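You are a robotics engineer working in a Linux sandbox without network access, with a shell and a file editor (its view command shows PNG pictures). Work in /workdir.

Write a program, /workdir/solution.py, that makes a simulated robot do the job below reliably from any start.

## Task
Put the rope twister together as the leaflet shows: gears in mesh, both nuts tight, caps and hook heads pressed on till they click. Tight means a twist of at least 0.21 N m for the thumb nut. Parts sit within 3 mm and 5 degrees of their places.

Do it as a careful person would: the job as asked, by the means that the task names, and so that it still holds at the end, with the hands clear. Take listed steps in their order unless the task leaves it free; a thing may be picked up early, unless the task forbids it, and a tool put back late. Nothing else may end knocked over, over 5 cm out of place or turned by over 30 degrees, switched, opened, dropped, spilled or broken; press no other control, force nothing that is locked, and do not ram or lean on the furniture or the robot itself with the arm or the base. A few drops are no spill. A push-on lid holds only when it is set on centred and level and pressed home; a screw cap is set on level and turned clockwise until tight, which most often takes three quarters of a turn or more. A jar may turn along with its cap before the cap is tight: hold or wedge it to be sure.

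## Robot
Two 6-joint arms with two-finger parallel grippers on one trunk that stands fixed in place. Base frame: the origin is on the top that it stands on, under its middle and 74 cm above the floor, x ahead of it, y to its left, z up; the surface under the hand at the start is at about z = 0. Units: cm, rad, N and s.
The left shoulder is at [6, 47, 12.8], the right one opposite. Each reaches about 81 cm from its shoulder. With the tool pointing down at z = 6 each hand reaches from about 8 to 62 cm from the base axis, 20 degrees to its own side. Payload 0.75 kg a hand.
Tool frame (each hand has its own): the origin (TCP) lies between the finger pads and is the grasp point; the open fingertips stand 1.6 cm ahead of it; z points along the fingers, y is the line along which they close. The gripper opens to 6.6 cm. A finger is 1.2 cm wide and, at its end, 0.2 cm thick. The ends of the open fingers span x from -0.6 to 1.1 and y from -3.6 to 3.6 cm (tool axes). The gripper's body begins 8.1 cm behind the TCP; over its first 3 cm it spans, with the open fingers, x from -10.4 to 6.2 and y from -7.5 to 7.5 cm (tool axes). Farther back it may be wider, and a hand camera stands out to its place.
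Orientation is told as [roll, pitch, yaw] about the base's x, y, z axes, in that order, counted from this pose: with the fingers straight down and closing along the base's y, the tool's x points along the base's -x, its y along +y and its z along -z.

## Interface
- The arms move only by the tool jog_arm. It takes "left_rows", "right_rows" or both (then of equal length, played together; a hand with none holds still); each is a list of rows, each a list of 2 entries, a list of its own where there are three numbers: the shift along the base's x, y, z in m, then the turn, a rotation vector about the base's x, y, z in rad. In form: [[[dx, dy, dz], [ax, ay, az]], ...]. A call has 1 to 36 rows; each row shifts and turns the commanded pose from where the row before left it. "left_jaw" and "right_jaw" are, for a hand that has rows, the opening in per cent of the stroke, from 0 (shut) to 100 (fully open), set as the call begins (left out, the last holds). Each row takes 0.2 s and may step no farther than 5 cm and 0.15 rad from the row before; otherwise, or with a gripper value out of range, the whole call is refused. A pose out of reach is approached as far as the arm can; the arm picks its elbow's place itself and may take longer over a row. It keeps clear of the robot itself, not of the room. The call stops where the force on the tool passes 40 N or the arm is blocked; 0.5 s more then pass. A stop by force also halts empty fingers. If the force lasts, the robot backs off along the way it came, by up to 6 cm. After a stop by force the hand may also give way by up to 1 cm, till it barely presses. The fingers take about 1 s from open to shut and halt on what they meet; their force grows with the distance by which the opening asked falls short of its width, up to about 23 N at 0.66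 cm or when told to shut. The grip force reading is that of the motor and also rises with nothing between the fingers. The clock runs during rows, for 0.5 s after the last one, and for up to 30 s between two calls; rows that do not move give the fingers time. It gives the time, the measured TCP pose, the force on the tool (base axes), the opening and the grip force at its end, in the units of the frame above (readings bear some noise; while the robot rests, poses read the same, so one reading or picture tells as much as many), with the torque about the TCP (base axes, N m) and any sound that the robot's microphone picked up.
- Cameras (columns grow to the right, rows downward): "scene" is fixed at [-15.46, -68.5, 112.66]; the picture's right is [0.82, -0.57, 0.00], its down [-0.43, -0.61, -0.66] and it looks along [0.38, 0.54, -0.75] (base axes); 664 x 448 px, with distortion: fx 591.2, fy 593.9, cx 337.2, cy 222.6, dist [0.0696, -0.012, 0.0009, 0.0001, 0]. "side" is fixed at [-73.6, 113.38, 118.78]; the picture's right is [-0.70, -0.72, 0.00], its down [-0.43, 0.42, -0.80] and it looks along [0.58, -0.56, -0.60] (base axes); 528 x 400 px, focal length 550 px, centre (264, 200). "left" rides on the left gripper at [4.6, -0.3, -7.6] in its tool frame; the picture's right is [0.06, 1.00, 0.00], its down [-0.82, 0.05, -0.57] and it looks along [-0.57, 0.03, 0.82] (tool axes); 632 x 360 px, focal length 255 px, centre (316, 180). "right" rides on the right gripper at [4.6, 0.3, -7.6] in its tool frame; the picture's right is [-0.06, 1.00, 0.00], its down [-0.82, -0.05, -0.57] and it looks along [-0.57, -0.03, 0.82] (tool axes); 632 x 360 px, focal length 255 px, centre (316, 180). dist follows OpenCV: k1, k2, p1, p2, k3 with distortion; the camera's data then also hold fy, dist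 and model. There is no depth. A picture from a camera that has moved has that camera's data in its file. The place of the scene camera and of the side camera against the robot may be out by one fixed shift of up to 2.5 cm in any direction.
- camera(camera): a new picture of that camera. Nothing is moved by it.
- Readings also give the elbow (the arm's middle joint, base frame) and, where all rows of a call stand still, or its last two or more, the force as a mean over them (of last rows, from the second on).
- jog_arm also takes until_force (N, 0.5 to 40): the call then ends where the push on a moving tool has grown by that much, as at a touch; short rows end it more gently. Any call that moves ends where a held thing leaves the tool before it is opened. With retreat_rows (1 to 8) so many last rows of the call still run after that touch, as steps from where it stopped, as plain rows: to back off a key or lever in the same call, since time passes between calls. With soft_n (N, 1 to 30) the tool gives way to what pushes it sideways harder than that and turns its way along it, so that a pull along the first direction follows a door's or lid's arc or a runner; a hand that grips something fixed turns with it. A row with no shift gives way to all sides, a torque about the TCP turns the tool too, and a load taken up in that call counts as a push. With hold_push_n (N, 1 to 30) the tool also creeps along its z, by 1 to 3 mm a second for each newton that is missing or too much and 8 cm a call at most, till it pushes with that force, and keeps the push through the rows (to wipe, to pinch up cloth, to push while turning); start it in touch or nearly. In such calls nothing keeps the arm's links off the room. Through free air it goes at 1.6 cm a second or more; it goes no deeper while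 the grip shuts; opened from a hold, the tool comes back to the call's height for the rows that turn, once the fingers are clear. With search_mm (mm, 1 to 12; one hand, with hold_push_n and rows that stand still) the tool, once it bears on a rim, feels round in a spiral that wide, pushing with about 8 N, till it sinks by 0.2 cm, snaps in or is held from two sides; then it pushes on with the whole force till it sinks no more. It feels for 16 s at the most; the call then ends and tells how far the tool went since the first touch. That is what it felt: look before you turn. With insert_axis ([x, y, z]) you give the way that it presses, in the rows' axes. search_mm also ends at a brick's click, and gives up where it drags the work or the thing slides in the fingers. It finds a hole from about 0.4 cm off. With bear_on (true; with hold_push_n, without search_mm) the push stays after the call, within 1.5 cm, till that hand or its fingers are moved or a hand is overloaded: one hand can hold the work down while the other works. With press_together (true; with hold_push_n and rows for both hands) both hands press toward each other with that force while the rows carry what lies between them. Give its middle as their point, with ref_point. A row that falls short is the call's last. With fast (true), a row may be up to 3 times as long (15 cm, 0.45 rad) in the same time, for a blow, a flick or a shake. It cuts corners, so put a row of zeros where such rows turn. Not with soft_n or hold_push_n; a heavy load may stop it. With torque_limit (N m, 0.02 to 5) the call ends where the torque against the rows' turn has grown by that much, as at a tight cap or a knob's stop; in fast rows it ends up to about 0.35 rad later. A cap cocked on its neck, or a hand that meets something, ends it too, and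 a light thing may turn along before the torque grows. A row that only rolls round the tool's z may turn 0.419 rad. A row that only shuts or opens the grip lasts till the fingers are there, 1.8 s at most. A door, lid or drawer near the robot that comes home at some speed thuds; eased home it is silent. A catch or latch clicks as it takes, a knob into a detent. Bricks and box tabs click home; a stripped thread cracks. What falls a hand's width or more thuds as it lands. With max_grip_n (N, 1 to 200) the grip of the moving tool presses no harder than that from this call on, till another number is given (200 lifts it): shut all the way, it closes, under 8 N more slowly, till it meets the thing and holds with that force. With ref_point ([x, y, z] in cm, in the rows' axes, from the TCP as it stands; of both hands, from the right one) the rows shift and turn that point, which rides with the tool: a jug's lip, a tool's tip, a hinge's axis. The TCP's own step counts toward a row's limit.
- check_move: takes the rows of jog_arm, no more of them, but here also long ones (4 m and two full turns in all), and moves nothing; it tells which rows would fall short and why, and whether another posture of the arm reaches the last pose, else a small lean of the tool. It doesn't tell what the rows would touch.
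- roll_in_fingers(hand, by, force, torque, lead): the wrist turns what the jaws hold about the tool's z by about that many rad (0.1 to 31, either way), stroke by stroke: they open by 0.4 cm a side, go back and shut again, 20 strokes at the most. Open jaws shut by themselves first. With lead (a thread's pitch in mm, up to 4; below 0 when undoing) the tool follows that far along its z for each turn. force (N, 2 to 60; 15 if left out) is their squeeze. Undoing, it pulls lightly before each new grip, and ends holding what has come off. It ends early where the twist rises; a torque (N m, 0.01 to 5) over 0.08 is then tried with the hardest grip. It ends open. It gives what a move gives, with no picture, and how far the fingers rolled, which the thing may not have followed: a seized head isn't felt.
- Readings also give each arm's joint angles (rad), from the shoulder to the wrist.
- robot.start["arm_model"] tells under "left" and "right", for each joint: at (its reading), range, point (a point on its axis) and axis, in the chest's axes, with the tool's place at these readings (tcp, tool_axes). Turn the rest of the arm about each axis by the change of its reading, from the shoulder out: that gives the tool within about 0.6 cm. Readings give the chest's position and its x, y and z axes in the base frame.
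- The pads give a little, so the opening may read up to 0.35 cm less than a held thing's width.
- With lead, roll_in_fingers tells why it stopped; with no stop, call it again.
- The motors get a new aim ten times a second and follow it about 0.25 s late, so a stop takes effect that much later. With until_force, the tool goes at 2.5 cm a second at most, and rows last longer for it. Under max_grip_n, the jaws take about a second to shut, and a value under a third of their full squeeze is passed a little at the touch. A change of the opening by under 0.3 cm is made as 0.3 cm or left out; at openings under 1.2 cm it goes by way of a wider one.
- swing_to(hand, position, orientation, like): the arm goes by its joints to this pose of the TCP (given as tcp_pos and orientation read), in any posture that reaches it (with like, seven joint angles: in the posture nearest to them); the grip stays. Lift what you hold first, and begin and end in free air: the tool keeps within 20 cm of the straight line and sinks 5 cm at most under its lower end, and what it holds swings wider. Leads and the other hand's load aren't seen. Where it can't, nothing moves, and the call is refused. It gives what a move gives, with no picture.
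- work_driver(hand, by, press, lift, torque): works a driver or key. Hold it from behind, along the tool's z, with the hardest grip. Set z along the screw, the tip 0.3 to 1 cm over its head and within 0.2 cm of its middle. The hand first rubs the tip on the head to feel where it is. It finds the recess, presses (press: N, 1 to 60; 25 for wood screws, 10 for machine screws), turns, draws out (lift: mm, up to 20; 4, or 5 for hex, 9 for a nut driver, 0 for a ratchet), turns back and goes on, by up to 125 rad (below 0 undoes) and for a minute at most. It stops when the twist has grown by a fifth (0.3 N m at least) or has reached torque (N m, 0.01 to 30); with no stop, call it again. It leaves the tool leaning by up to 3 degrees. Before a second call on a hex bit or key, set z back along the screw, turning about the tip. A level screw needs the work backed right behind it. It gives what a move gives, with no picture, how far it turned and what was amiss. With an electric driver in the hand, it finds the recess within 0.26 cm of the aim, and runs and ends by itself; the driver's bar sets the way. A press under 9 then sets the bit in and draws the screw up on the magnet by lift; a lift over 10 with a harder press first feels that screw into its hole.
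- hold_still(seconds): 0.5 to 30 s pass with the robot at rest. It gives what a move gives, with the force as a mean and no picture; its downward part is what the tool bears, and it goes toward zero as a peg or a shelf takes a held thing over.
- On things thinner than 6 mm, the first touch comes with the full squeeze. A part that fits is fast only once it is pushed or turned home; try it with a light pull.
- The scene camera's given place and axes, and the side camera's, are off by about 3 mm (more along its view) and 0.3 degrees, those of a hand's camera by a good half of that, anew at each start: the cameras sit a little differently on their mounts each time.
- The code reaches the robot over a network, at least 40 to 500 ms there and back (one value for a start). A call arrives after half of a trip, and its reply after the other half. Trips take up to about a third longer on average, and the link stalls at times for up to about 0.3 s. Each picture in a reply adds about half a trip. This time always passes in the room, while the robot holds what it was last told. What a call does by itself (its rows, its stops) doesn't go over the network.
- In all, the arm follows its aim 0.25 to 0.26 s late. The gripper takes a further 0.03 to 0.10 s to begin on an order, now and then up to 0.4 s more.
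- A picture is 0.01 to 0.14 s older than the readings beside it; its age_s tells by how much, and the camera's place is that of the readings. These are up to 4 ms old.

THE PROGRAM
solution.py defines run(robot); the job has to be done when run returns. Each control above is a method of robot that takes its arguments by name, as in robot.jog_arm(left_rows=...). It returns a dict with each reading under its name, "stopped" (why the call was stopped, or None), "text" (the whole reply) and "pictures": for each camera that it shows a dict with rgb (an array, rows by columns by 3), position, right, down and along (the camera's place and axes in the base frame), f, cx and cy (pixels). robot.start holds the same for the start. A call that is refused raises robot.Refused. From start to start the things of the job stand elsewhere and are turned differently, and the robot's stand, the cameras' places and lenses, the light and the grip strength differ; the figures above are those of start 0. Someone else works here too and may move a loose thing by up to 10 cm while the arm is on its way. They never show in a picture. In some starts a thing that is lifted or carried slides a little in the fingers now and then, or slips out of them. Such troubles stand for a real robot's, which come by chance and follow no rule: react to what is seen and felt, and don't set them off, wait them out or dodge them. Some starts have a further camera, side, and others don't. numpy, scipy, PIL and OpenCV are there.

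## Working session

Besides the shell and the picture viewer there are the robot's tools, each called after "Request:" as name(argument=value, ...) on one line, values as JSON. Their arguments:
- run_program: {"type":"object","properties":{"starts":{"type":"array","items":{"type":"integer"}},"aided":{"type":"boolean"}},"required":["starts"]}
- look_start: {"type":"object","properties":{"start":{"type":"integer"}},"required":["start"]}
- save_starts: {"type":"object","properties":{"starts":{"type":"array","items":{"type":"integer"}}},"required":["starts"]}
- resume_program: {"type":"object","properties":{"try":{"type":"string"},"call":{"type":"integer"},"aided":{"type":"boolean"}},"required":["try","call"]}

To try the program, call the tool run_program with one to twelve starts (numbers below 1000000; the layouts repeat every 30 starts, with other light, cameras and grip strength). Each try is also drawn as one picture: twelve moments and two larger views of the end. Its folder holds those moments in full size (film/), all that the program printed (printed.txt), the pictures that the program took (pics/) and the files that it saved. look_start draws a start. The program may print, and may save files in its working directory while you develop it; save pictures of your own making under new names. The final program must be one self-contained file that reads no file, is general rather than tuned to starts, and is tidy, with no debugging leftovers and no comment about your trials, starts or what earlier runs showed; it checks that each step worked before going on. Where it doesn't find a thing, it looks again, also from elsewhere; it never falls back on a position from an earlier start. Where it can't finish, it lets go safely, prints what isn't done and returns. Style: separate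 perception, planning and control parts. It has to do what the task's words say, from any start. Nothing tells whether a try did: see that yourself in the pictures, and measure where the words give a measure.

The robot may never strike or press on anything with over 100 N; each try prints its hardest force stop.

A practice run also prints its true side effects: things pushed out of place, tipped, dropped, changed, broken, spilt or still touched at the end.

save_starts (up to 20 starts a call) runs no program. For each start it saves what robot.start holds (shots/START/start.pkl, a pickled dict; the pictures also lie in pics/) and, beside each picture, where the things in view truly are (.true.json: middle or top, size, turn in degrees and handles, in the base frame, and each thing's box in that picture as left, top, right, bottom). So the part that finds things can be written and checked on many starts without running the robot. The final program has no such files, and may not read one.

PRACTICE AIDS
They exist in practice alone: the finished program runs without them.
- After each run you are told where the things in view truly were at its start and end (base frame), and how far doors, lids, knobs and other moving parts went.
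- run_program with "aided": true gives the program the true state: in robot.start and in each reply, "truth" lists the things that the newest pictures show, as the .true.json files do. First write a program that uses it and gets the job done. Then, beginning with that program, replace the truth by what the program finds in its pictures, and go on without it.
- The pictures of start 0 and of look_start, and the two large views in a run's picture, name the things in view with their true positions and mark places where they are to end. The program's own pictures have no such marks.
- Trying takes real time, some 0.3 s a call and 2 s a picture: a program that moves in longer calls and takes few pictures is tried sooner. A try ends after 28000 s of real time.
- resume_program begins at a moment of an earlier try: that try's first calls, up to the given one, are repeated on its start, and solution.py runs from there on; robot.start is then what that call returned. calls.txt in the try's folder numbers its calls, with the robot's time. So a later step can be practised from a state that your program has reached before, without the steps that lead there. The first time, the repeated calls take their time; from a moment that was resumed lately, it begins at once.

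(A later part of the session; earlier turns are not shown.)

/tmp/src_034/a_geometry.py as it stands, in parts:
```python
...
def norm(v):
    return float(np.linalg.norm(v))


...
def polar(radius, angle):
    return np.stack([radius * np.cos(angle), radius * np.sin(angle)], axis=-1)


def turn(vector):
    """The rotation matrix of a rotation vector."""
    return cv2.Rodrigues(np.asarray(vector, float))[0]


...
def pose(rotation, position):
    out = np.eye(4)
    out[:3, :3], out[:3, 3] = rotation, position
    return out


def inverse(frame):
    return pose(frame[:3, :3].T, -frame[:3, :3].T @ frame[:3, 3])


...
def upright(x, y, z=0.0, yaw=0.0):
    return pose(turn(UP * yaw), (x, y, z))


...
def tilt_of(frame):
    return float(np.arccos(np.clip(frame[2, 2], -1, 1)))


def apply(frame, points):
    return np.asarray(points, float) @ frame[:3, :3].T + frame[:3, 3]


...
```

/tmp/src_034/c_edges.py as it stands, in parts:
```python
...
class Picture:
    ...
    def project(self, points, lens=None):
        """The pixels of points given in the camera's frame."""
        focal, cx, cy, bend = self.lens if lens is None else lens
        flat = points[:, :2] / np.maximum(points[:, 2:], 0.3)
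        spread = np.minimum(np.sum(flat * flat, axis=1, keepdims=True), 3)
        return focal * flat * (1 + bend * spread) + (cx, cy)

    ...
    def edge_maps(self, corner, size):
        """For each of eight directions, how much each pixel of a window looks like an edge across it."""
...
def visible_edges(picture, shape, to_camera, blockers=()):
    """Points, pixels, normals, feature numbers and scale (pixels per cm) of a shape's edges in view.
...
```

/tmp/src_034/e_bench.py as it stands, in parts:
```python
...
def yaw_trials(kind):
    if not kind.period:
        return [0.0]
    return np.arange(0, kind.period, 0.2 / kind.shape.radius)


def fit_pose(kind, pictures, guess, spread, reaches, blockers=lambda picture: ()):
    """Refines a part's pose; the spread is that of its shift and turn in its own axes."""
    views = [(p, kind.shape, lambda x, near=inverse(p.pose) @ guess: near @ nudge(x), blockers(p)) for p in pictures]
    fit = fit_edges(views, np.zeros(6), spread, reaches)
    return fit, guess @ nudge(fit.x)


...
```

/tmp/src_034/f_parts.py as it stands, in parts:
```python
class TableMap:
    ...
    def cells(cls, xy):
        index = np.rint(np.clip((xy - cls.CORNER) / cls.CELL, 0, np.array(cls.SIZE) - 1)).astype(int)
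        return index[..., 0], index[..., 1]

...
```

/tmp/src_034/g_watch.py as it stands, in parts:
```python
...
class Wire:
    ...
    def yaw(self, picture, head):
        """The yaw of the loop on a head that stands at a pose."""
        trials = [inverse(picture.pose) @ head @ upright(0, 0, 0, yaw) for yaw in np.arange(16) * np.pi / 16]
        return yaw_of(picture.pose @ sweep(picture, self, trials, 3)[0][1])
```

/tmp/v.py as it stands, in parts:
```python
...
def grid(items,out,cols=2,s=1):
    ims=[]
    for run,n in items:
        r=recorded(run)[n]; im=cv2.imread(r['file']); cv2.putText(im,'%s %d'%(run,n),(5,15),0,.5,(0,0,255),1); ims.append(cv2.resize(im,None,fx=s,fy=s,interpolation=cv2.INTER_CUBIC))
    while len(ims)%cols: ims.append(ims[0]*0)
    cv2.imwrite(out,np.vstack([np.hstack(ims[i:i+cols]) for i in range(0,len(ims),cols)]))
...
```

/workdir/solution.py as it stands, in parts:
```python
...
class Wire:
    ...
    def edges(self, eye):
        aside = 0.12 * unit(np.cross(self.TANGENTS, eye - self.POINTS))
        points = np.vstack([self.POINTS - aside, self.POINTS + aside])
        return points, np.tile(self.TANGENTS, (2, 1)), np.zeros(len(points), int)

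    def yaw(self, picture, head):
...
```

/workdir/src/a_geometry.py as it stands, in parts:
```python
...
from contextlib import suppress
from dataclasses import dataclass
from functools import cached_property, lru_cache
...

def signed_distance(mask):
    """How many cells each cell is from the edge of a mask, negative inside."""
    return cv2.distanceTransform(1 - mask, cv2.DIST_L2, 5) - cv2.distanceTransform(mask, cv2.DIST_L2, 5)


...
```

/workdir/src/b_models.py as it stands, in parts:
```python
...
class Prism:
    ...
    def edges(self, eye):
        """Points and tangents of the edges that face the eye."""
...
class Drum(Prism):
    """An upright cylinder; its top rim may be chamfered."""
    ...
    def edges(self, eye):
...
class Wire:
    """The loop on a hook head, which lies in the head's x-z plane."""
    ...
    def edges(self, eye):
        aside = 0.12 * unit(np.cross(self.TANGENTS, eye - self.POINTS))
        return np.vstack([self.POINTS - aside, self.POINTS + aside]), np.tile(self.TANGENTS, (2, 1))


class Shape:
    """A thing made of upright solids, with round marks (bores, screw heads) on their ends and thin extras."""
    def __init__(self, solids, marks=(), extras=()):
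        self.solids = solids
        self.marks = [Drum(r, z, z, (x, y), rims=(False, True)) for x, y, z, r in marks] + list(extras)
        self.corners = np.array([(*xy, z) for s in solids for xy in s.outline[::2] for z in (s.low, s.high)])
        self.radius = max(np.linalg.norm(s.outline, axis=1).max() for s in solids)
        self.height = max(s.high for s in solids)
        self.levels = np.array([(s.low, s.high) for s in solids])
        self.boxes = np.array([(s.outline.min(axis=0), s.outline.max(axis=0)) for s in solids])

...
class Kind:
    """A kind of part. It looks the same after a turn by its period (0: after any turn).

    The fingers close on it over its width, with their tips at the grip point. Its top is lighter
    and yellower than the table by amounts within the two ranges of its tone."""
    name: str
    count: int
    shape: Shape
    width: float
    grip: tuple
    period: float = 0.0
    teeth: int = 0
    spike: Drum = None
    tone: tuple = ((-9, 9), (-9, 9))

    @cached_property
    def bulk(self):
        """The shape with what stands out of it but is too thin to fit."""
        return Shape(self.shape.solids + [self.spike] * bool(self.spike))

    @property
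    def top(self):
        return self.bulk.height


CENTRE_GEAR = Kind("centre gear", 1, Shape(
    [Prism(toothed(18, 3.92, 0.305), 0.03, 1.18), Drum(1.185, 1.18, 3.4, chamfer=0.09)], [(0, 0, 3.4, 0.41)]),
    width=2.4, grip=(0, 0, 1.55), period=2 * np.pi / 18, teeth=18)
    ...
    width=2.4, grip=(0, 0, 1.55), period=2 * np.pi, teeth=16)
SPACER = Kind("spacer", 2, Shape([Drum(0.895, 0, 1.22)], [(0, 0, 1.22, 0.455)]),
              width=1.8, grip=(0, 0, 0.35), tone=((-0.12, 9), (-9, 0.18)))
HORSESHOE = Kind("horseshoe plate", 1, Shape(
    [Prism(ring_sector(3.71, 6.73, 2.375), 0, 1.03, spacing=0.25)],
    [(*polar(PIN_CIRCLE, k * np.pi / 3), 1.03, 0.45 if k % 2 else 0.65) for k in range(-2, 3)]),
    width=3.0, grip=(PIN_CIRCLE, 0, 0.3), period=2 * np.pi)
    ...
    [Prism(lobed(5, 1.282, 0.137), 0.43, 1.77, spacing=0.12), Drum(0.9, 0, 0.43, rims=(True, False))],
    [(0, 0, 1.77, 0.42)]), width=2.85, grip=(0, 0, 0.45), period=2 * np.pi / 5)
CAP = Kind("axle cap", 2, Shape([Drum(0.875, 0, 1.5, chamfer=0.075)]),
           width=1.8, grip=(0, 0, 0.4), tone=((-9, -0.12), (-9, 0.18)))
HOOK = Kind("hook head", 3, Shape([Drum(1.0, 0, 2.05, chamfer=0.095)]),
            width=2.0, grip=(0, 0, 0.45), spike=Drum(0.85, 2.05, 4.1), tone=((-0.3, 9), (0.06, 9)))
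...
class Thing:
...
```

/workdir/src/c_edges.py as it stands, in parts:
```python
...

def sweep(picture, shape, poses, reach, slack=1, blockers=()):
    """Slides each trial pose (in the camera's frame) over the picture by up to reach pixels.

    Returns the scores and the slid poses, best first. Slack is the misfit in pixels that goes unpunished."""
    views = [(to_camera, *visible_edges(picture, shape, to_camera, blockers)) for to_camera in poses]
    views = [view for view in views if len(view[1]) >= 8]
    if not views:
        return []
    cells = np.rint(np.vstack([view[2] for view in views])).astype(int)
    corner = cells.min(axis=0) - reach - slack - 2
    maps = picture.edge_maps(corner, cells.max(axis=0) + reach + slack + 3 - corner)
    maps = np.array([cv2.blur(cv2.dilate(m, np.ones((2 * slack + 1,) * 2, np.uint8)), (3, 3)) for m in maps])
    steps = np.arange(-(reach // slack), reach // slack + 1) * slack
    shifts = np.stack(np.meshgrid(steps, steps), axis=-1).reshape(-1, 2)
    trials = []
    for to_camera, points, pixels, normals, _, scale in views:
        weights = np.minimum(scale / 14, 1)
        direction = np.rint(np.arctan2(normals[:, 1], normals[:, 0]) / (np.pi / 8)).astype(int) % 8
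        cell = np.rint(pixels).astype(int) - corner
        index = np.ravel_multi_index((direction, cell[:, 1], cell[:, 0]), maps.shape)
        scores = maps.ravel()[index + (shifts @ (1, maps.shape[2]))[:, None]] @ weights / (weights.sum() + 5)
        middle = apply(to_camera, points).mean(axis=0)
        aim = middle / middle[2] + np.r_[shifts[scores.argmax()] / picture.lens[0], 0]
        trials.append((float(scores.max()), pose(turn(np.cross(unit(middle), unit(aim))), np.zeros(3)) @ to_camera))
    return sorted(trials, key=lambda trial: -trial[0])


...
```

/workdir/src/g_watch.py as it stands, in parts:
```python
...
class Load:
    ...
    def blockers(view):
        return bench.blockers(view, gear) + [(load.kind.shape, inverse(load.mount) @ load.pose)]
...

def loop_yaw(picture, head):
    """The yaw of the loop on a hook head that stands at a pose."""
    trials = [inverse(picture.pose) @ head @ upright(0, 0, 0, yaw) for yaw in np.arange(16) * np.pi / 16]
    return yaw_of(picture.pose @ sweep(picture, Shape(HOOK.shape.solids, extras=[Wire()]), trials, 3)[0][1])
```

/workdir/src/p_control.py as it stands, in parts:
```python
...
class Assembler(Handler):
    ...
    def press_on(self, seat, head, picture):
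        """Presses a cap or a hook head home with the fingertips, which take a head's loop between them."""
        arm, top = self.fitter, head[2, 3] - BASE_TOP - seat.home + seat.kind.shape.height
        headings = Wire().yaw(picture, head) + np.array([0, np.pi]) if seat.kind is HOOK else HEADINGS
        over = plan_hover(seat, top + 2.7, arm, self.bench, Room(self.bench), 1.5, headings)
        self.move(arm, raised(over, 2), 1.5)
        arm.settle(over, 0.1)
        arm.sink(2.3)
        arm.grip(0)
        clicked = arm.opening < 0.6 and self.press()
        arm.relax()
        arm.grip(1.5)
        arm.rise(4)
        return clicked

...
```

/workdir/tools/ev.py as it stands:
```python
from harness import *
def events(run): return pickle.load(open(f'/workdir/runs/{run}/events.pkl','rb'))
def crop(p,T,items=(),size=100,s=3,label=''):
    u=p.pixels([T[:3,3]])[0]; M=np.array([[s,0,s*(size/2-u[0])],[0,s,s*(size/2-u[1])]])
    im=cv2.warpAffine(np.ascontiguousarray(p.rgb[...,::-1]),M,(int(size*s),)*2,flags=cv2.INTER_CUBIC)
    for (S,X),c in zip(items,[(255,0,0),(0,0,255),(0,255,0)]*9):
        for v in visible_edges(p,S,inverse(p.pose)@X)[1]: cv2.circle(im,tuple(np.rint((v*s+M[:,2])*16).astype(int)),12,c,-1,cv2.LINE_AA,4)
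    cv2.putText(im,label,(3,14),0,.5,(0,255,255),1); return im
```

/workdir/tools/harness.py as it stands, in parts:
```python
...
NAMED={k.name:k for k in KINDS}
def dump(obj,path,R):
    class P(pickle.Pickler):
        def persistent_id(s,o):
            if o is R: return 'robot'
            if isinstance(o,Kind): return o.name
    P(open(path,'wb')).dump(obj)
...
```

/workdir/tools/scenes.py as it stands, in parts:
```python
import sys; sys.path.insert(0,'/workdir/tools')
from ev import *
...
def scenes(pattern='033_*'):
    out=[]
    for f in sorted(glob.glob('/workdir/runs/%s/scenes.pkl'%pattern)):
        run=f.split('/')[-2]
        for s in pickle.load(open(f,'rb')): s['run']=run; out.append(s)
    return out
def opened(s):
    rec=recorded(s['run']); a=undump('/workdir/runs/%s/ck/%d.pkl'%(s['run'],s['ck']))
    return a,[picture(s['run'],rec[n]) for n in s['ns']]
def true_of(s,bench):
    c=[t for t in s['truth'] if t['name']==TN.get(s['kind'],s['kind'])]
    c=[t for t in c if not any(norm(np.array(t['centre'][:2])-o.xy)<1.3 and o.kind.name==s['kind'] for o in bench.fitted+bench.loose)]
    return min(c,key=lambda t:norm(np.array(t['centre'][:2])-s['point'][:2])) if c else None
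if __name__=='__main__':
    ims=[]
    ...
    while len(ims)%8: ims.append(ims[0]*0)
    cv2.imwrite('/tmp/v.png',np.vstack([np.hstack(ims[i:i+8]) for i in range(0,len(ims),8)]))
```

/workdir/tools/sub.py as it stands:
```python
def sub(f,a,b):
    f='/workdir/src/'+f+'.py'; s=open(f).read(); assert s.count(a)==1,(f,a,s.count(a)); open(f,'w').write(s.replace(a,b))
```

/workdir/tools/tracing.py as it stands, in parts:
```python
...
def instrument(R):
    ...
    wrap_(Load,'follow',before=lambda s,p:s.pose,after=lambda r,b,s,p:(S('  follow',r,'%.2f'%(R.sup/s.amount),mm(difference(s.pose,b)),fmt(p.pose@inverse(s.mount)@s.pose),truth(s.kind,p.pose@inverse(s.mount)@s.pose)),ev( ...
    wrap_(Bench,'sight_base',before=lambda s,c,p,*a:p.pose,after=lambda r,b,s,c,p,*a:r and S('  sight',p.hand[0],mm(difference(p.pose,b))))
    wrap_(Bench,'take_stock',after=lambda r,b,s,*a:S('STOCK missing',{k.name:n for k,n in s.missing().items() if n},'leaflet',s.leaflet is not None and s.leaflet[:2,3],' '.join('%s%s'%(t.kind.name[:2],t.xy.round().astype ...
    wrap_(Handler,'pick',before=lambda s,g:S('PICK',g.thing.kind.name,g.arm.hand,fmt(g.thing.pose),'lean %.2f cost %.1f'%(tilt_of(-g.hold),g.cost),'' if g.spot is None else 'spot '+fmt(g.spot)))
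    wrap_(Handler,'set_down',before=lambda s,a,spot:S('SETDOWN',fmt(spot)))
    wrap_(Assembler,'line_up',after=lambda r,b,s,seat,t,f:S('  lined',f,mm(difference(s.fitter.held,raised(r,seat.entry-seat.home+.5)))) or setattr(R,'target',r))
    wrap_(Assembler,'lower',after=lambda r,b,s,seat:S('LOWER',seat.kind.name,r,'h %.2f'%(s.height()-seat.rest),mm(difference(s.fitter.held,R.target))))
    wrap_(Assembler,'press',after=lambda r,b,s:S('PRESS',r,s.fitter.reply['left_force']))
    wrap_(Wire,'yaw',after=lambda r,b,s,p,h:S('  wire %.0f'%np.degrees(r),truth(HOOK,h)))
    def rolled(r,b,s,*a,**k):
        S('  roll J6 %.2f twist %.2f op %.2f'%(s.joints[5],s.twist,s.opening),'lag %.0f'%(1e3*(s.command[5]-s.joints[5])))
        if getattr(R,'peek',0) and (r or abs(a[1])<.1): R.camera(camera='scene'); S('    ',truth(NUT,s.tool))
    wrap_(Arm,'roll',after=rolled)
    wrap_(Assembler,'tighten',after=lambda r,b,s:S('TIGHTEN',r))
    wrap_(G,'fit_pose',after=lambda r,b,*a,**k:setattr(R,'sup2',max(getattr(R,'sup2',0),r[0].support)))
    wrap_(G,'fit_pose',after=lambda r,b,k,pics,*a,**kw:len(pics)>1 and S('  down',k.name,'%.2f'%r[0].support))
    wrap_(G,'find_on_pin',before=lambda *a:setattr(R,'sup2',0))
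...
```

```bash
cd /workdir; python3 - <<'E'
import sys; sys.path.insert(0,'tools')
from sub import sub
sub('b_models','''        return np.vstack([self.POINTS - aside, self.POINTS + aside]), np.tile(self.TANGENTS, (2, 1))
''','''        points = np.vstack([self.POINTS - aside, self.POINTS + aside])
        return points, np.tile(self.TANGENTS, (2, 1)), np.zeros(len(points), int)
''')
sub('g_watch','Shape(HOOK.shape.solids, extras=[Wire()]), trials','Wire(), trials')
sub('p_control','Wire().yaw(picture, head)','loop_yaw(picture, head)')
sub('b_models','[(0, 0, 3.4, 0.41)]),','[(0, 0, 3.4, 0.41), (0, 0, 0.03, 0.41)]),')
sub('b_models','[(0, 0, 1.22, 0.455)]),','[(0, 0, 1.22, 0.455), (0, 0, 0, 0.455)]),')
sub('b_models','[(0, 0, 1.77, 0.42)]),','[(0, 0, 1.77, 0.42), (0, 0, 0, 0.42)]),')
sub('b_models','Shape([Drum(0.875, 0, 1.5, chamfer=0.075)]),','Shape([Drum(0.875, 0, 1.5, chamfer=0.075)], [(0, 0, 0, 0.42)]),')
sub('b_models','Shape([Drum(1.0, 0, 2.05, chamfer=0.095)]),','Shape([Drum(1.0, 0, 2.05, chamfer=0.095)], [(0, 0, 0, 0.62)]),')
E
sed -i "s/wrap_(Wire,'yaw',after=lambda r,b,s,p,h:/wrap_(G,'loop_yaw',after=lambda r,b,p,h:/" tools/tracing.py
cat > src/g_xstray.py <<'E'


class StraySearch:
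    """Finds a part that has fallen, in any posture, by the edges that the known things do not explain."""

    SAMPLES = 70

    def __init__(self, pictures, bench):
        self.pictures, self.bench = pictures, bench
        fresh = [self.unexplained(picture) for picture in pictures]
        self.maps = {slack: [spread_out(maps, slack) for maps in fresh] for slack in (1, 3)}

    def known(self, picture):
        return self.bench.blockers(picture) + [(thing.kind.bulk, inverse(picture.pose) @ thing.pose)
                                               for thing in self.bench.loose]

    def unexplained(self, picture):
        maps, known = picture.edge_maps((0, 0), picture.open.shape[::-1]), self.known(picture)
        explained = np.zeros(maps.shape, np.uint8)
        for i, (shape, to_camera) in enumerate(known):
            _, pixels, normals, _, _ = visible_edges(picture, shape, to_camera, known[:i] + known[i + 1:])
            columns, rows = np.rint(pixels).astype(int).T
            explained[(direction_of(normals) + np.arange(-2, 3)[:, None]) % 8, rows, columns] = 1
        maps *= [cv2.dilate(mask, np.ones((5, 5), np.uint8)) == 0 for mask in explained]
        return maps

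    def slide(self, shape, placed, offsets, slack):
        """The best score of a pose that is moved by each of the offsets, and the moved pose."""
        total, centre = 0.0, apply(placed, shape.middle)
        for picture, maps in zip(self.pictures, self.maps[slack]):
            to_camera = inverse(picture.pose) @ placed
            points, tangents, _ = shape.edges(inverse(to_camera)[:3, 3])
            chosen = slice(None, None, len(points) // self.SAMPLES + 1)
            pixels, ahead = (picture.project(apply(to_camera, (points + k * tangents)[chosen])) for k in (0, 0.01))
            centres = apply(inverse(picture.pose), np.vstack([centre, centre + offsets]))
            middles, scales = picture.project(centres), centres[0, 2] / np.maximum(centres[1:, 2:], 3)
            columns, rows = (np.clip(middles[1:, k, None] + 0.5 + scales * (pixels[:, k] - middles[0, k]), 0, size - 1)
                             .astype(int) for k, size in enumerate(maps.shape[:0:-1]))
            total += maps[direction_of((ahead - pixels)[:, ::-1] * (1, -1)), rows, columns].mean(axis=1)
        return total.max() / len(self.pictures), upright(*offsets[total.argmax()]) @ placed

    def rough(self, shape, spots, heights):
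        """The likeliest poses near the spots, with the shape's lowest point at one of the heights."""
        offsets, count = grid(*[np.linspace(-2.75, 2.75, 12)] * 2, heights - heights.mean()), int(150 + 40 * shape.radius)
        tilts, headings = np.arccos(np.linspace(1, -1, count)), 2.4 * np.arange(count)
        found = []
        for rotation in map(turn, np.c_[polar(tilts, headings), np.zeros(count)]):
            x, y, _ = rotation @ shape.middle
            lowest = np.min(shape.corners @ rotation[2])
            found += [self.slide(shape, pose(rotation, (*(spot - (x, y)), heights.mean() - lowest)), offsets, 3)
                      for spot in spots]
        likeliest = []
        for _, placed in sorted(found, key=lambda trial: -trial[0]):
            if len(likeliest) < 12 and all(norm(apply(placed, shape.middle) - apply(other, shape.middle)) > 1
                                           or placed[:3, 2] @ other[:3, 2] < 0.9 for other in likeliest):
                likeliest.append(placed)
        return likeliest

    def refine(self, kind, placed):
        """The score, the support and the pose of the best fit near a rough pose."""
        for reach, reaches in ((0.5, (6, 5, 4, 3, 2)), (0.25, (3, 2, 1.5, 1.5))):
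            offsets = grid(*[np.linspace(-reach, reach, 5)] * 3)
            placed = max((self.slide(kind.shape, placed @ upright(0, 0, 0, yaw), offsets, 1) for yaw in yaw_trials(kind)),
                         key=lambda trial: trial[0])[1]
            fit, placed = fit_pose(kind, self.pictures, placed, np.repeat([0.4, 0.2], 3), reaches, self.known)
        return self.slide(kind.shape, placed, np.zeros((1, 3)), 1)[0], fit.support, placed

    def find(self, kind, spots, heights):
        figure = kind.figure
        return sorted((self.refine(figure, placed) for placed in self.rough(figure.shape, spots, heights)),
                      key=lambda trial: -trial[0])
E
python3 - <<'E'
import sys; sys.path.insert(0,'/workdir/tools')
from sub import sub
sub('a_geometry','''def signed_distance(''','''def grid(*axes):
    return np.stack(np.meshgrid(*axes), axis=-1).reshape(-1, len(axes))


def signed_distance(''')
sub('c_edges','''    maps = picture.edge_maps(corner, cells.max(axis=0) + reach + slack + 3 - corner)
    maps = np.array([cv2.blur(cv2.dilate(m, np.ones((2 * slack + 1,) * 2, np.uint8)), (3, 3)) for m in maps])
    steps = np.arange(-(reach // slack), reach // slack + 1) * slack
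    shifts = np.stack(np.meshgrid(steps, steps), axis=-1).reshape(-1, 2)
''','''    maps = spread_out(picture.edge_maps(corner, cells.max(axis=0) + reach + slack + 3 - corner), slack)
    shifts = grid(*[np.arange(-(reach // slack), reach // slack + 1) * slack] * 2)
''')
sub('c_edges','''        direction = np.rint(np.arctan2(normals[:, 1], normals[:, 0]) / (np.pi / 8)).astype(int) % 8
        cell = np.rint(pixels).astype(int) - corner
        index = np.ravel_multi_index((direction, cell[:, 1], cell[:, 0]), maps.shape)
''','''        cell = np.rint(pixels).astype(int) - corner
        index = np.ravel_multi_index((direction_of(normals), cell[:, 1], cell[:, 0]), maps.shape)
''')
sub('c_edges','''def sweep(''','''def direction_of(normals):
    return np.rint(np.arctan2(normals[:, 1], normals[:, 0]) / (np.pi / 8)).astype(int) % 8


def spread_out(maps, slack):
    return np.array([cv2.blur(cv2.dilate(m, np.ones((2 * slack + 1,) * 2, np.uint8)), (3, 3)) for m in maps])


def sweep(''')
sub('b_models','''        self.levels = np.array([(s.low''','''        self.middle = np.array([0, 0, (solids[0].low + solids[0].high) / 2])
        self.levels = np.array([(s.low''')
sub('b_models','''    @property
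    def top(self):''','''    @cached_property
    def figure(self):
        """The kind with the loop of wire by which its ends can be told apart."""
        if not self.spike:
            return self
        return replace(self, shape=Shape(self.shape.solids, [(0, 0, 0, 0.62)], [Wire()]), period=np.pi)

    @property
    def top(self):''')
sub('b_models','Shape([Drum(1.0, 0, 2.05, chamfer=0.095)], [(0, 0, 0, 0.62)]),','Shape([Drum(1.0, 0, 2.05, chamfer=0.095)]),')
sub('a_geometry','import dataclass','import dataclass, replace')
E
cat > tools/astray.py <<'E'
from scenes import *
import multiprocessing as mp
def one(i):
    cv2.setNumThreads(1)
    s=S[i]; a,pics=opened(s); b=a.bench; t=true_of(s,b); kind=NAMED[s['kind']]; t0=time.time()
    Q=StraySearch(pics,b)
    if s['tag']=='base': spots=apply(b.base,grid([-6,0,6,11],[-5.5,0,5.5],[0]))[:,:2]; heights=np.arange(1.3,7,.5)
    else: spots=[s['point'][:2]]; heights=np.array([0.])
    r=Q.find(kind,spots,heights)
    # frame offset from the fitted things
    out='%d %s %s true %s %s (%.0fs):'%(i,s['tag'],kind.name,t['centre'],t.get('tilt'),time.time()-t0)
    for sc,su,T in r[:3]: out+=' | %.2f %.2f %s %.0f'%(sc,su,apply(T,kind.shape.middle).round(1),np.degrees(tilt_of(T)))
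    T=r[0][2]; z=max(70,int(kind.shape.radius*32))
    return out,[cv2.resize(crop(pics[k],T@upright(*kind.shape.middle),[(kind.figure.shape,T)],size=z,s=3,label=str(i)),(180,180),interpolation=cv2.INTER_AREA) for k in (0,-1)],r
S=scenes()
if __name__=='__main__':
    ids=[int(x) for x in sys.argv[1:]] or range(len(S)); ims=[]; R={}
    for i,(o,im,r) in zip(ids,mp.Pool(2).imap(one,ids)): print(o,flush=True); ims+=im; R[i]=r
    pickle.dump(R,open('/tmp/astray.pkl','wb'))
    while len(ims)%8: ims.append(ims[0]*0)
    cv2.imwrite('/tmp/v.png',np.vstack([np.hstack(ims[i:i+8]) for i in range(0,len(ims),8)]))
E
cd tools; time python3 astray.py 2>&1 | tail -40
```

```text
0 base centre gear true [32.5, 16.7, 5.8] 52 (57s): | 0.65 0.90 [32.1 15.9  5.2] 52 | 0.65 0.90 [32.1 15.9  5.2] 52 | 0.62 0.86 [32.1 15.9  5.2] 128
1 table spacer true [26.8, 29.9, 0.7] 180 (3s): | 0.81 0.93 [25.7 29.8  0.7] 180 | 0.81 0.92 [25.7 29.8  0.7] 180 | 0.81 0.92 [25.7 29.8  0.7] 180
2 base small gear true [34.2, 18.0, 5.0] 0 (37s): | 0.58 0.90 [33.8 17.4  3.7] 0 | 0.46 0.52 [33.6 17.3  4.1] 155 | 0.43 0.41 [33.5 17.3  3.5] 29
3 base crank gear true [34.6, 11.7, 7.7] 35 (86s): | 0.55 0.77 [34.9 11.4  5.5] 36 | 0.46 0.72 [34.9 11.4  5.5] 145 | 0.46 0.72 [34.9 11.4  5.5] 145
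4 table thumb nut true [16.2, 10.0, 0.9] 180 (4s): | 0.79 0.78 [16.7 10.5  0.7] 1 | 0.79 0.79 [16.7 10.5  0.7] 1 | 0.79 0.78 [16.7 10.5  0.7] 1
5 table hook head true [28.4, 30.5, 1.0] 90 (4s): | 0.76 0.89 [29.  30.6  1.1] 88 | 0.76 0.88 [29.  30.6  1.1] 89 | 0.75 0.89 [29.  30.6  1.1] 87
6 base spacer true [37.9, 16.4, 3.3] 31 (20s): | 0.46 0.80 [36.8 15.1  3.4] 28 | 0.46 0.81 [36.8 15.1  3.4] 29 | 0.46 0.81 [36.8 15.1  3.4] 29
7 table hook head true [49.1, -7.5, 1.0] 90 (4s): | 0.74 0.71 [ 46.9 -10.1   1.1] 88 | 0.69 0.63 [ 46.9 -10.1   1.2] 93 | 0.64 0.62 [47.1 -9.9  0.9] 79
8 table hook head true [35.4, 36.9, 1.0] 90 (4s): | 0.67 0.87 [35.8 35.3  1.1] 91 | 0.67 0.88 [35.8 35.3  1.1] 91 | 0.67 0.86 [35.8 35.3  1.1] 91
9 base horseshoe plate true [29.9, 18.4, 6.2] 9 (94s): | 0.53 0.93 [30.  17.7  6.4] 171 | 0.42 0.46 [30.  17.7  6.4] 5 | 0.33 0.41 [29.9 17.7  6.8] 167
10 table hook head true [32.3, -18.2, 1.0] 90 (4s): | 0.71 0.91 [ 33.5 -18.5   1.2] 90 | 0.69 0.78 [ 33.5 -18.6   1.2] 87 | 0.67 0.69 [ 33.5 -18.6   1.1] 88
11 table axle cap true [43.8, -0.9, 0.9] 90 (2s): | 0.66 0.91 [44.2 -0.7  1. ] 91 | 0.61 0.75 [44.2 -0.7  1. ] 88 | 0.58 0.55 [44.3 -0.6  1.1] 15
12 base horseshoe plate true [36.4, 14.1, 5.4] 21 (95s): | 0.58 0.91 [36.3 14.2  5.2] 22 | 0.55 0.84 [36.3 14.2  5.2] 158 | 0.55 0.89 [36.3 14.2  5.2] 158
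13 table hook head true [17.8, 12.5, 1.0] 90 (4s): | 0.78 0.80 [14.9 10.   1.1] 1 | 0.78 0.82 [14.9 10.   1.1] 1 | 0.76 0.73 [17.3 14.   1.1] 88
14 base thumb nut true [36.4, 16.7, 4.4] 57 (30s): | 0.47 0.86 [36.  16.3  4.6] 59 | 0.47 0.85 [36.  16.3  4.6] 59 | 0.38 0.67 [36.  16.3  4.6] 121
15 table hook head true [12.0, 24.1, 1.0] 90 (2s): | 0.73 0.89 [12.2 23.1  1. ] 91 | 0.72 0.89 [12.2 23.2  1. ] 91 | 0.71 0.88 [12.2 23.1  1. ] 91
16 base thumb nut true [32.1, 18.1, 5.0] 0 (29s): | 0.61 0.93 [32.9 18.2  5.3] 1 | 0.61 0.93 [32.9 18.2  5.3] 1 | 0.49 0.68 [32.9 18.2  5.3] 178
17 table hook head true [9.5, 32.5, 1.0] 90 (1s): | 0.73 0.93 [11.1 32.6  1.1] 89 | 0.73 0.89 [11.1 32.6  1.1] 90 | 0.73 0.89 [11.1 32.6  1.1] 90
18 table hook head true [26.7, 31.6, 1.0] 90 (3s): | 0.74 0.86 [28.4 31.7  1.1] 91 | 0.74 0.85 [28.4 31.7  1.1] 91 | 0.74 0.86 [28.4 31.7  1.1] 91
19 table axle cap true [15.7, -3.1, 0.8] 180 (1s): | 0.83 0.95 [16.5 -3.2  1. ] 177 | 0.83 0.96 [16.5 -3.2  1. ] 177 | 0.83 0.96 [16.5 -3.2  1. ] 177
20 base axle cap true [36.0, 21.8, 3.9] 90 (22s): | 0.34 0.65 [35.6 22.4  4. ] 89 | 0.33 0.53 [35.6 22.3  4. ] 91 | 0.31 0.49 [31.5 13.7  2.2] 99
21 table hook head true [43.4, -3.5, 1.0] 90 (4s): | 0.67 0.75 [42.3 -2.9  1.2] 88 | 0.66 0.72 [42.3 -2.9  1.2] 89 | 0.61 0.54 [42.4 -2.9  1.1] 87
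22 base hook head true [34.4, 16.4, 4.0] 92 (27s): | 0.49 0.79 [32.2 15.8  4. ] 89 | 0.49 0.72 [32.1 15.8  4.1] 94 | 0.48 0.79 [32.2 15.9  4. ] 90
23 base small gear true [31.2, 10.0, 4.3] 23 (34s): | 0.63 0.85 [31.3 10.2  3.1] 23 | 0.63 0.85 [31.3 10.2  3.1] 23 | 0.51 0.52 [31.4 10.3  2.8] 34
24 table axle cap true [10.7, -20.5, 0.8] 180 (1s): | 0.81 0.89 [ 10.2 -20.7   1. ] 179 | 0.81 0.86 [ 10.2 -20.7   1. ] 5 | 0.81 0.88 [ 10.2 -20.7   1. ] 179
25 table spacer true [17.9, 39.4, 0.7] 180 (1s): | 0.84 0.91 [18.2 39.4  0.7] 164 | 0.84 0.95 [18.2 39.2  0.7] 179 | 0.84 0.94 [18.2 39.2  0.7] 179
26 table spacer true [21.3, 27.4, 0.7] 180 (1s): | 0.82 0.95 [21.4 27.2  0.8] 180 | 0.82 0.95 [21.4 27.2  0.8] 180 | 0.82 0.95 [21.4 27.2  0.8] 180
real	4m49.470s
user	9m19.137s
sys	0m0.914s
```

View /tmp/v.png

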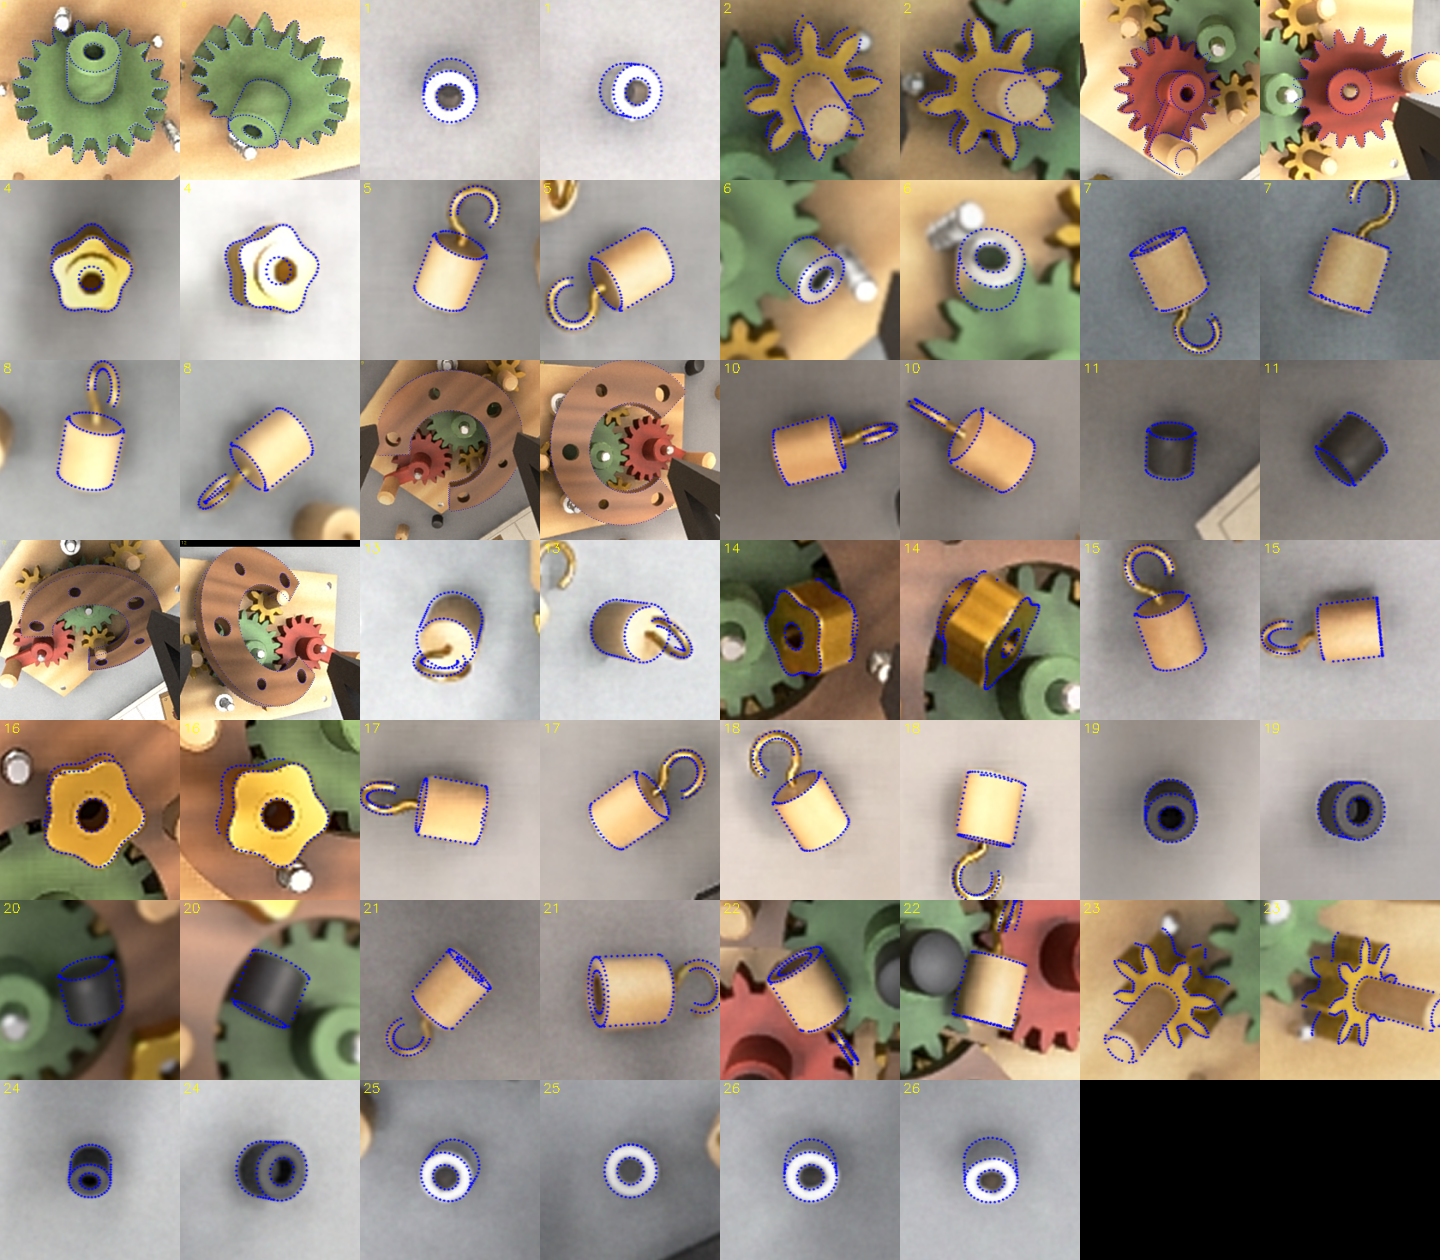

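```bash
cd /workdir; cat > src/g_xstray.py <<'E'


def stands(placed):
    """Whether a part stands upright on the table."""
    return tilt_of(placed) < 0.15 and placed[2, 3] < 0.6


def flipped(shape, placed):
    return placed @ pose(np.diag([1.0, -1.0, -1.0]), 2 * shape.middle)


class StraySearch:
    """Finds a part that has fallen, in any posture, by the edges that the known things do not explain."""

    SAMPLES, CANDIDATES = 70, 10

    def __init__(self, pictures, bench):
        self.pictures, self.bench = pictures, bench
        fresh = [self.unexplained(picture) for picture in pictures]
        self.maps = {slack: [spread_out(maps, slack) for maps in fresh] for slack in (1, 3)}

    def known(self, picture):
        loose = [(thing.kind.shape, inverse(picture.pose) @ thing.pose) for thing in self.bench.loose]
        return self.bench.blockers(picture) + loose

    def unexplained(self, picture):
        maps, known = picture.edge_maps((0, 0), picture.open.shape[::-1]), self.known(picture)
        explained = np.zeros(maps.shape, np.uint8)
        for i, (shape, to_camera) in enumerate(known):
            _, pixels, normals, _, _ = visible_edges(picture, shape, to_camera, known[:i] + known[i + 1:])
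            columns, rows = np.rint(pixels).astype(int).T
            explained[(direction_of(normals) + np.arange(-2, 3)[:, None]) % 8, rows, columns] = 1
        return maps * [cv2.dilate(mask, np.ones((5, 5), np.uint8)) == 0 for mask in explained]

    def slide(self, shape, placed, offsets, slack):
        """The best score of a pose that is moved by each of the offsets, and the moved pose."""
        total, centres = 0.0, apply(placed, shape.middle) + np.vstack([np.zeros(3), offsets])
        for picture, maps in zip(self.pictures, self.maps[slack]):
            to_camera, seen_from = inverse(picture.pose) @ placed, apply(inverse(picture.pose), centres)
            points, tangents, _ = shape.edges(inverse(to_camera)[:3, 3])
            chosen = slice(None, None, len(points) // self.SAMPLES + 1)
            pixels, ahead = (picture.project(apply(to_camera, (points + k * tangents)[chosen])) for k in (0, 0.01))
            middles, scales = picture.project(seen_from), seen_from[0, 2] / np.maximum(seen_from[1:, 2:], 3)
            columns, rows = (np.clip(middles[1:, k, None] + 0.5 + scales * (pixels[:, k] - middles[0, k]), 0, size - 1)
                             .astype(int) for k, size in enumerate(maps.shape[:0:-1]))
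            total += maps[direction_of((ahead - pixels)[:, ::-1] * (1, -1)), rows, columns].mean(axis=1)
        return total.max() / len(self.pictures), upright(*offsets[total.argmax()]) @ placed

    def rough(self, shape, spots, heights):
        """The likeliest poses near the spots, with the shape's lowest point at one of the heights."""
        offsets, found = grid(*[np.linspace(-2.75, 2.75, 12)] * 2, heights - heights.mean()), []
        for i, tilt in enumerate(np.arccos(np.linspace(1, -1, int(150 + 40 * shape.radius)))):
            rotation = turn([*polar(tilt, 2.4 * i), 0])
            foot = np.r_[rotation[:2] @ shape.middle, np.min(shape.corners @ rotation[2])]
            found += [self.slide(shape, pose(rotation, (*spot, heights.mean()) - foot), offsets, 3) for spot in spots]
        likeliest = []
        for _, placed in sorted(found, key=lambda trial: -trial[0]):
            if len(likeliest) < self.CANDIDATES and all(
                    norm(apply(placed - other, shape.middle)) > 1 or abs(placed[:3, 2] @ other[:3, 2]) < 0.9
                    for other in likeliest):
                likeliest.append(placed)
        return likeliest

    def refine(self, kind, placed):
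        """The best fit near a rough pose: its weight of evidence, how sure it is, and the pose."""
        for reach, slack, reaches in ((0.6, 3, (6, 5, 4)), (0.5, 1, (5, 4, 3, 2)), (0.25, 1, (3, 2, 1.5, 1.5))):
            offsets = grid(*[np.linspace(-reach, reach, 5)] * 3)
            trials = [self.slide(kind.shape, placed @ upright(0, 0, 0, yaw), offsets, slack) for yaw in yaw_trials(kind)]
            fit, placed = fit_pose(kind, self.pictures, max(trials, key=lambda trial: trial[0])[1],
                                   np.repeat([0.4, 0.2], 3), reaches, self.known)
        sureness = fit.support * self.slide(kind.shape, placed, np.zeros((1, 3)), 1)[0]
        return sureness * np.sqrt(fit.amount), sureness, placed

    def find(self, kind, spots, heights):
        """The part of a kind that lies near one of the spots, or None."""
        figure, shape = kind.figure, kind.figure.shape
        best = max((self.refine(figure, placed) for placed in self.rough(shape, spots, heights)), key=lambda r: r[0])
        _, sureness, placed = max(best, self.refine(figure, flipped(shape, best[2])), key=lambda r: r[0])
        self.debug = best, self.refine(figure, flipped(shape, best[2]))
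        if kind in (SPACER, HORSESHOE) and placed[2, 2] < 0:
            placed = flipped(shape, placed)
        return Thing(kind, placed) if sureness > 0.2 else None
E
cat > tools/astray.py <<'E'
from scenes import *
import multiprocessing as mp
def one(i):
    cv2.setNumThreads(1)
    s=S[i]; a,pics=opened(s); b=a.bench; t=true_of(s,b); kind=NAMED[s['kind']]; t0=time.time()
    Q=StraySearch(pics,b)
    if s['tag']=='base': spots=apply(b.base,grid([-6,0,6,11],[-5.5,0,5.5],[0]))[:,:2]; heights=np.arange(1.3,7,.5)
    else: spots=[s['point'][:2]]; heights=np.array([0.])
    r=Q.find(kind,spots,heights)
    out='%d %s %s true %s %s (%.0fs):'%(i,s['tag'],kind.name,t['centre'],t.get('tilt'),time.time()-t0)
    for sc,su,T in Q.debug: out+=' | %.1f %.2f %s %.0f'%(sc,su,apply(T,kind.shape.middle).round(1),np.degrees(tilt_of(T)))
    if r and NEG:
        b.loose.append(r); Q=StraySearch(pics,b); Q.find(kind,spots,heights); sc,su,T=Q.debug[0]; out+=' || none: %.1f %.2f %s'%(sc,su,apply(T,kind.shape.middle).round(1))
    return out,r and r.pose
S=scenes(); NEG=1
if __name__=='__main__':
    ids=[int(x) for x in sys.argv[1:]] or range(len(S)); R={}
    for i,(o,r) in zip(ids,mp.Pool(2).imap(one,ids)): print(o,flush=True); R[i]=r
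    if not sys.argv[1:]: pickle.dump(R,open('/tmp/astray.pkl','wb'))
E
cd tools; time timeout 575 python3 astray.py 0 2 4 6 9 11 14 16 19 20 22 23 24 7 2>&1 | tail -40
```

```text
0 base centre gear true [32.5, 16.7, 5.8] 52 (59s): | 22.3 0.59 [32.1 15.9  5.2] 52 | 18.0 0.54 [32.1 15.9  5.2] 128 || none: 2.0 0.11 [42.9  6.4 10.1]
2 base small gear true [34.2, 18.0, 5.0] 0 (40s): | 16.6 0.52 [33.8 17.4  3.7] 0 | 14.6 0.50 [33.8 17.4  3.7] 180 || none: 1.0 0.07 [30.8 16.4  2.9]
4 table thumb nut true [16.2, 10.0, 0.9] 180 (5s): | 14.9 0.66 [16.7 10.5  0.7] 179 | 12.1 0.63 [16.7 10.5  0.7] 1 || none: 0.7 0.07 [16.6 10.9 -0.2]
6 base spacer true [37.9, 16.4, 3.3] 31 (24s): | 5.4 0.37 [36.8 15.1  3.4] 29 | 5.4 0.36 [36.8 15.1  3.4] 151 || none: 0.9 0.16 [30.3  6.6  2.3]
9 base horseshoe plate true [29.9, 18.4, 6.2] 9 (126s): | 16.3 0.49 [30.  17.7  6.4] 171 | 21.7 0.55 [30.  17.7  6.4] 9 || none: 1.4 0.10 [38.5 10.3 14.2]
11 table axle cap true [43.8, -0.9, 0.9] 90 (2s): | 7.8 0.60 [44.2 -0.7  1. ] 91 | 5.8 0.46 [44.2 -0.7  1. ] 88 || none: 1.1 0.13 [47.   2.1  0.6]
14 base thumb nut true [36.4, 16.7, 4.4] 57 (34s): | 7.9 0.41 [36.  16.3  4.6] 59 | 4.3 0.25 [36.  16.3  4.6] 121 || none: 1.3 0.10 [35.9 17.   5.7]
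16 base thumb nut true [32.1, 18.1, 5.0] 0 (50s): | 7.1 0.34 [32.9 18.2  5.3] 178 | 12.0 0.56 [32.9 18.2  5.3] 1 || none: 1.5 0.14 [39.4 11.4  4.1]
19 table axle cap true [15.7, -3.1, 0.8] 180 (2s): | 10.5 0.79 [16.5 -3.2  1. ] 177 | 5.9 0.58 [16.5 -3.2  1.1] 12 || none: 0.5 0.08 [16.4 -2.9  0. ]
20 base axle cap true [36.0, 21.8, 3.9] 90 (36s): | 2.0 0.18 [35.6 22.3  4. ] 91 | 2.8 0.23 [35.6 22.4  4. ] 89 || none: 0.7 0.14 [31.4 13.9  1.9]
22 base hook head true [34.4, 16.4, 4.0] 92 (43s): | 7.1 0.39 [32.2 15.9  4. ] 90 | 3.6 0.24 [32.1 15.8  4. ] 87 || none: 2.6 0.17 [36.  16.   6.2]
23 base small gear true [31.2, 10.0, 4.3] 23 (55s): | 15.1 0.54 [31.3 10.2  3.1] 23 | 11.4 0.45 [31.3 10.2  3.1] 158 || none: 1.0 0.06 [36.8 17.   5.9]
24 table axle cap true [10.7, -20.5, 0.8] 180 (2s): | 10.6 0.73 [ 10.2 -20.7   1. ] 179 | 8.8 0.70 [ 10.2 -20.7   1. ] 6 || none: 1.1 0.13 [ 10.2 -20.3   0.6]
7 table hook head true [49.1, -7.5, 1.0] 90 (7s): | 10.2 0.52 [ 46.9 -10.1   1.1] 88 | 4.0 0.25 [ 46.9 -10.1   1.1] 91 || none: 3.9 0.26 [51.3 -4.8  0.7]
real	8m32.776s
user	15m55.831s
sys	0m1.980s
```

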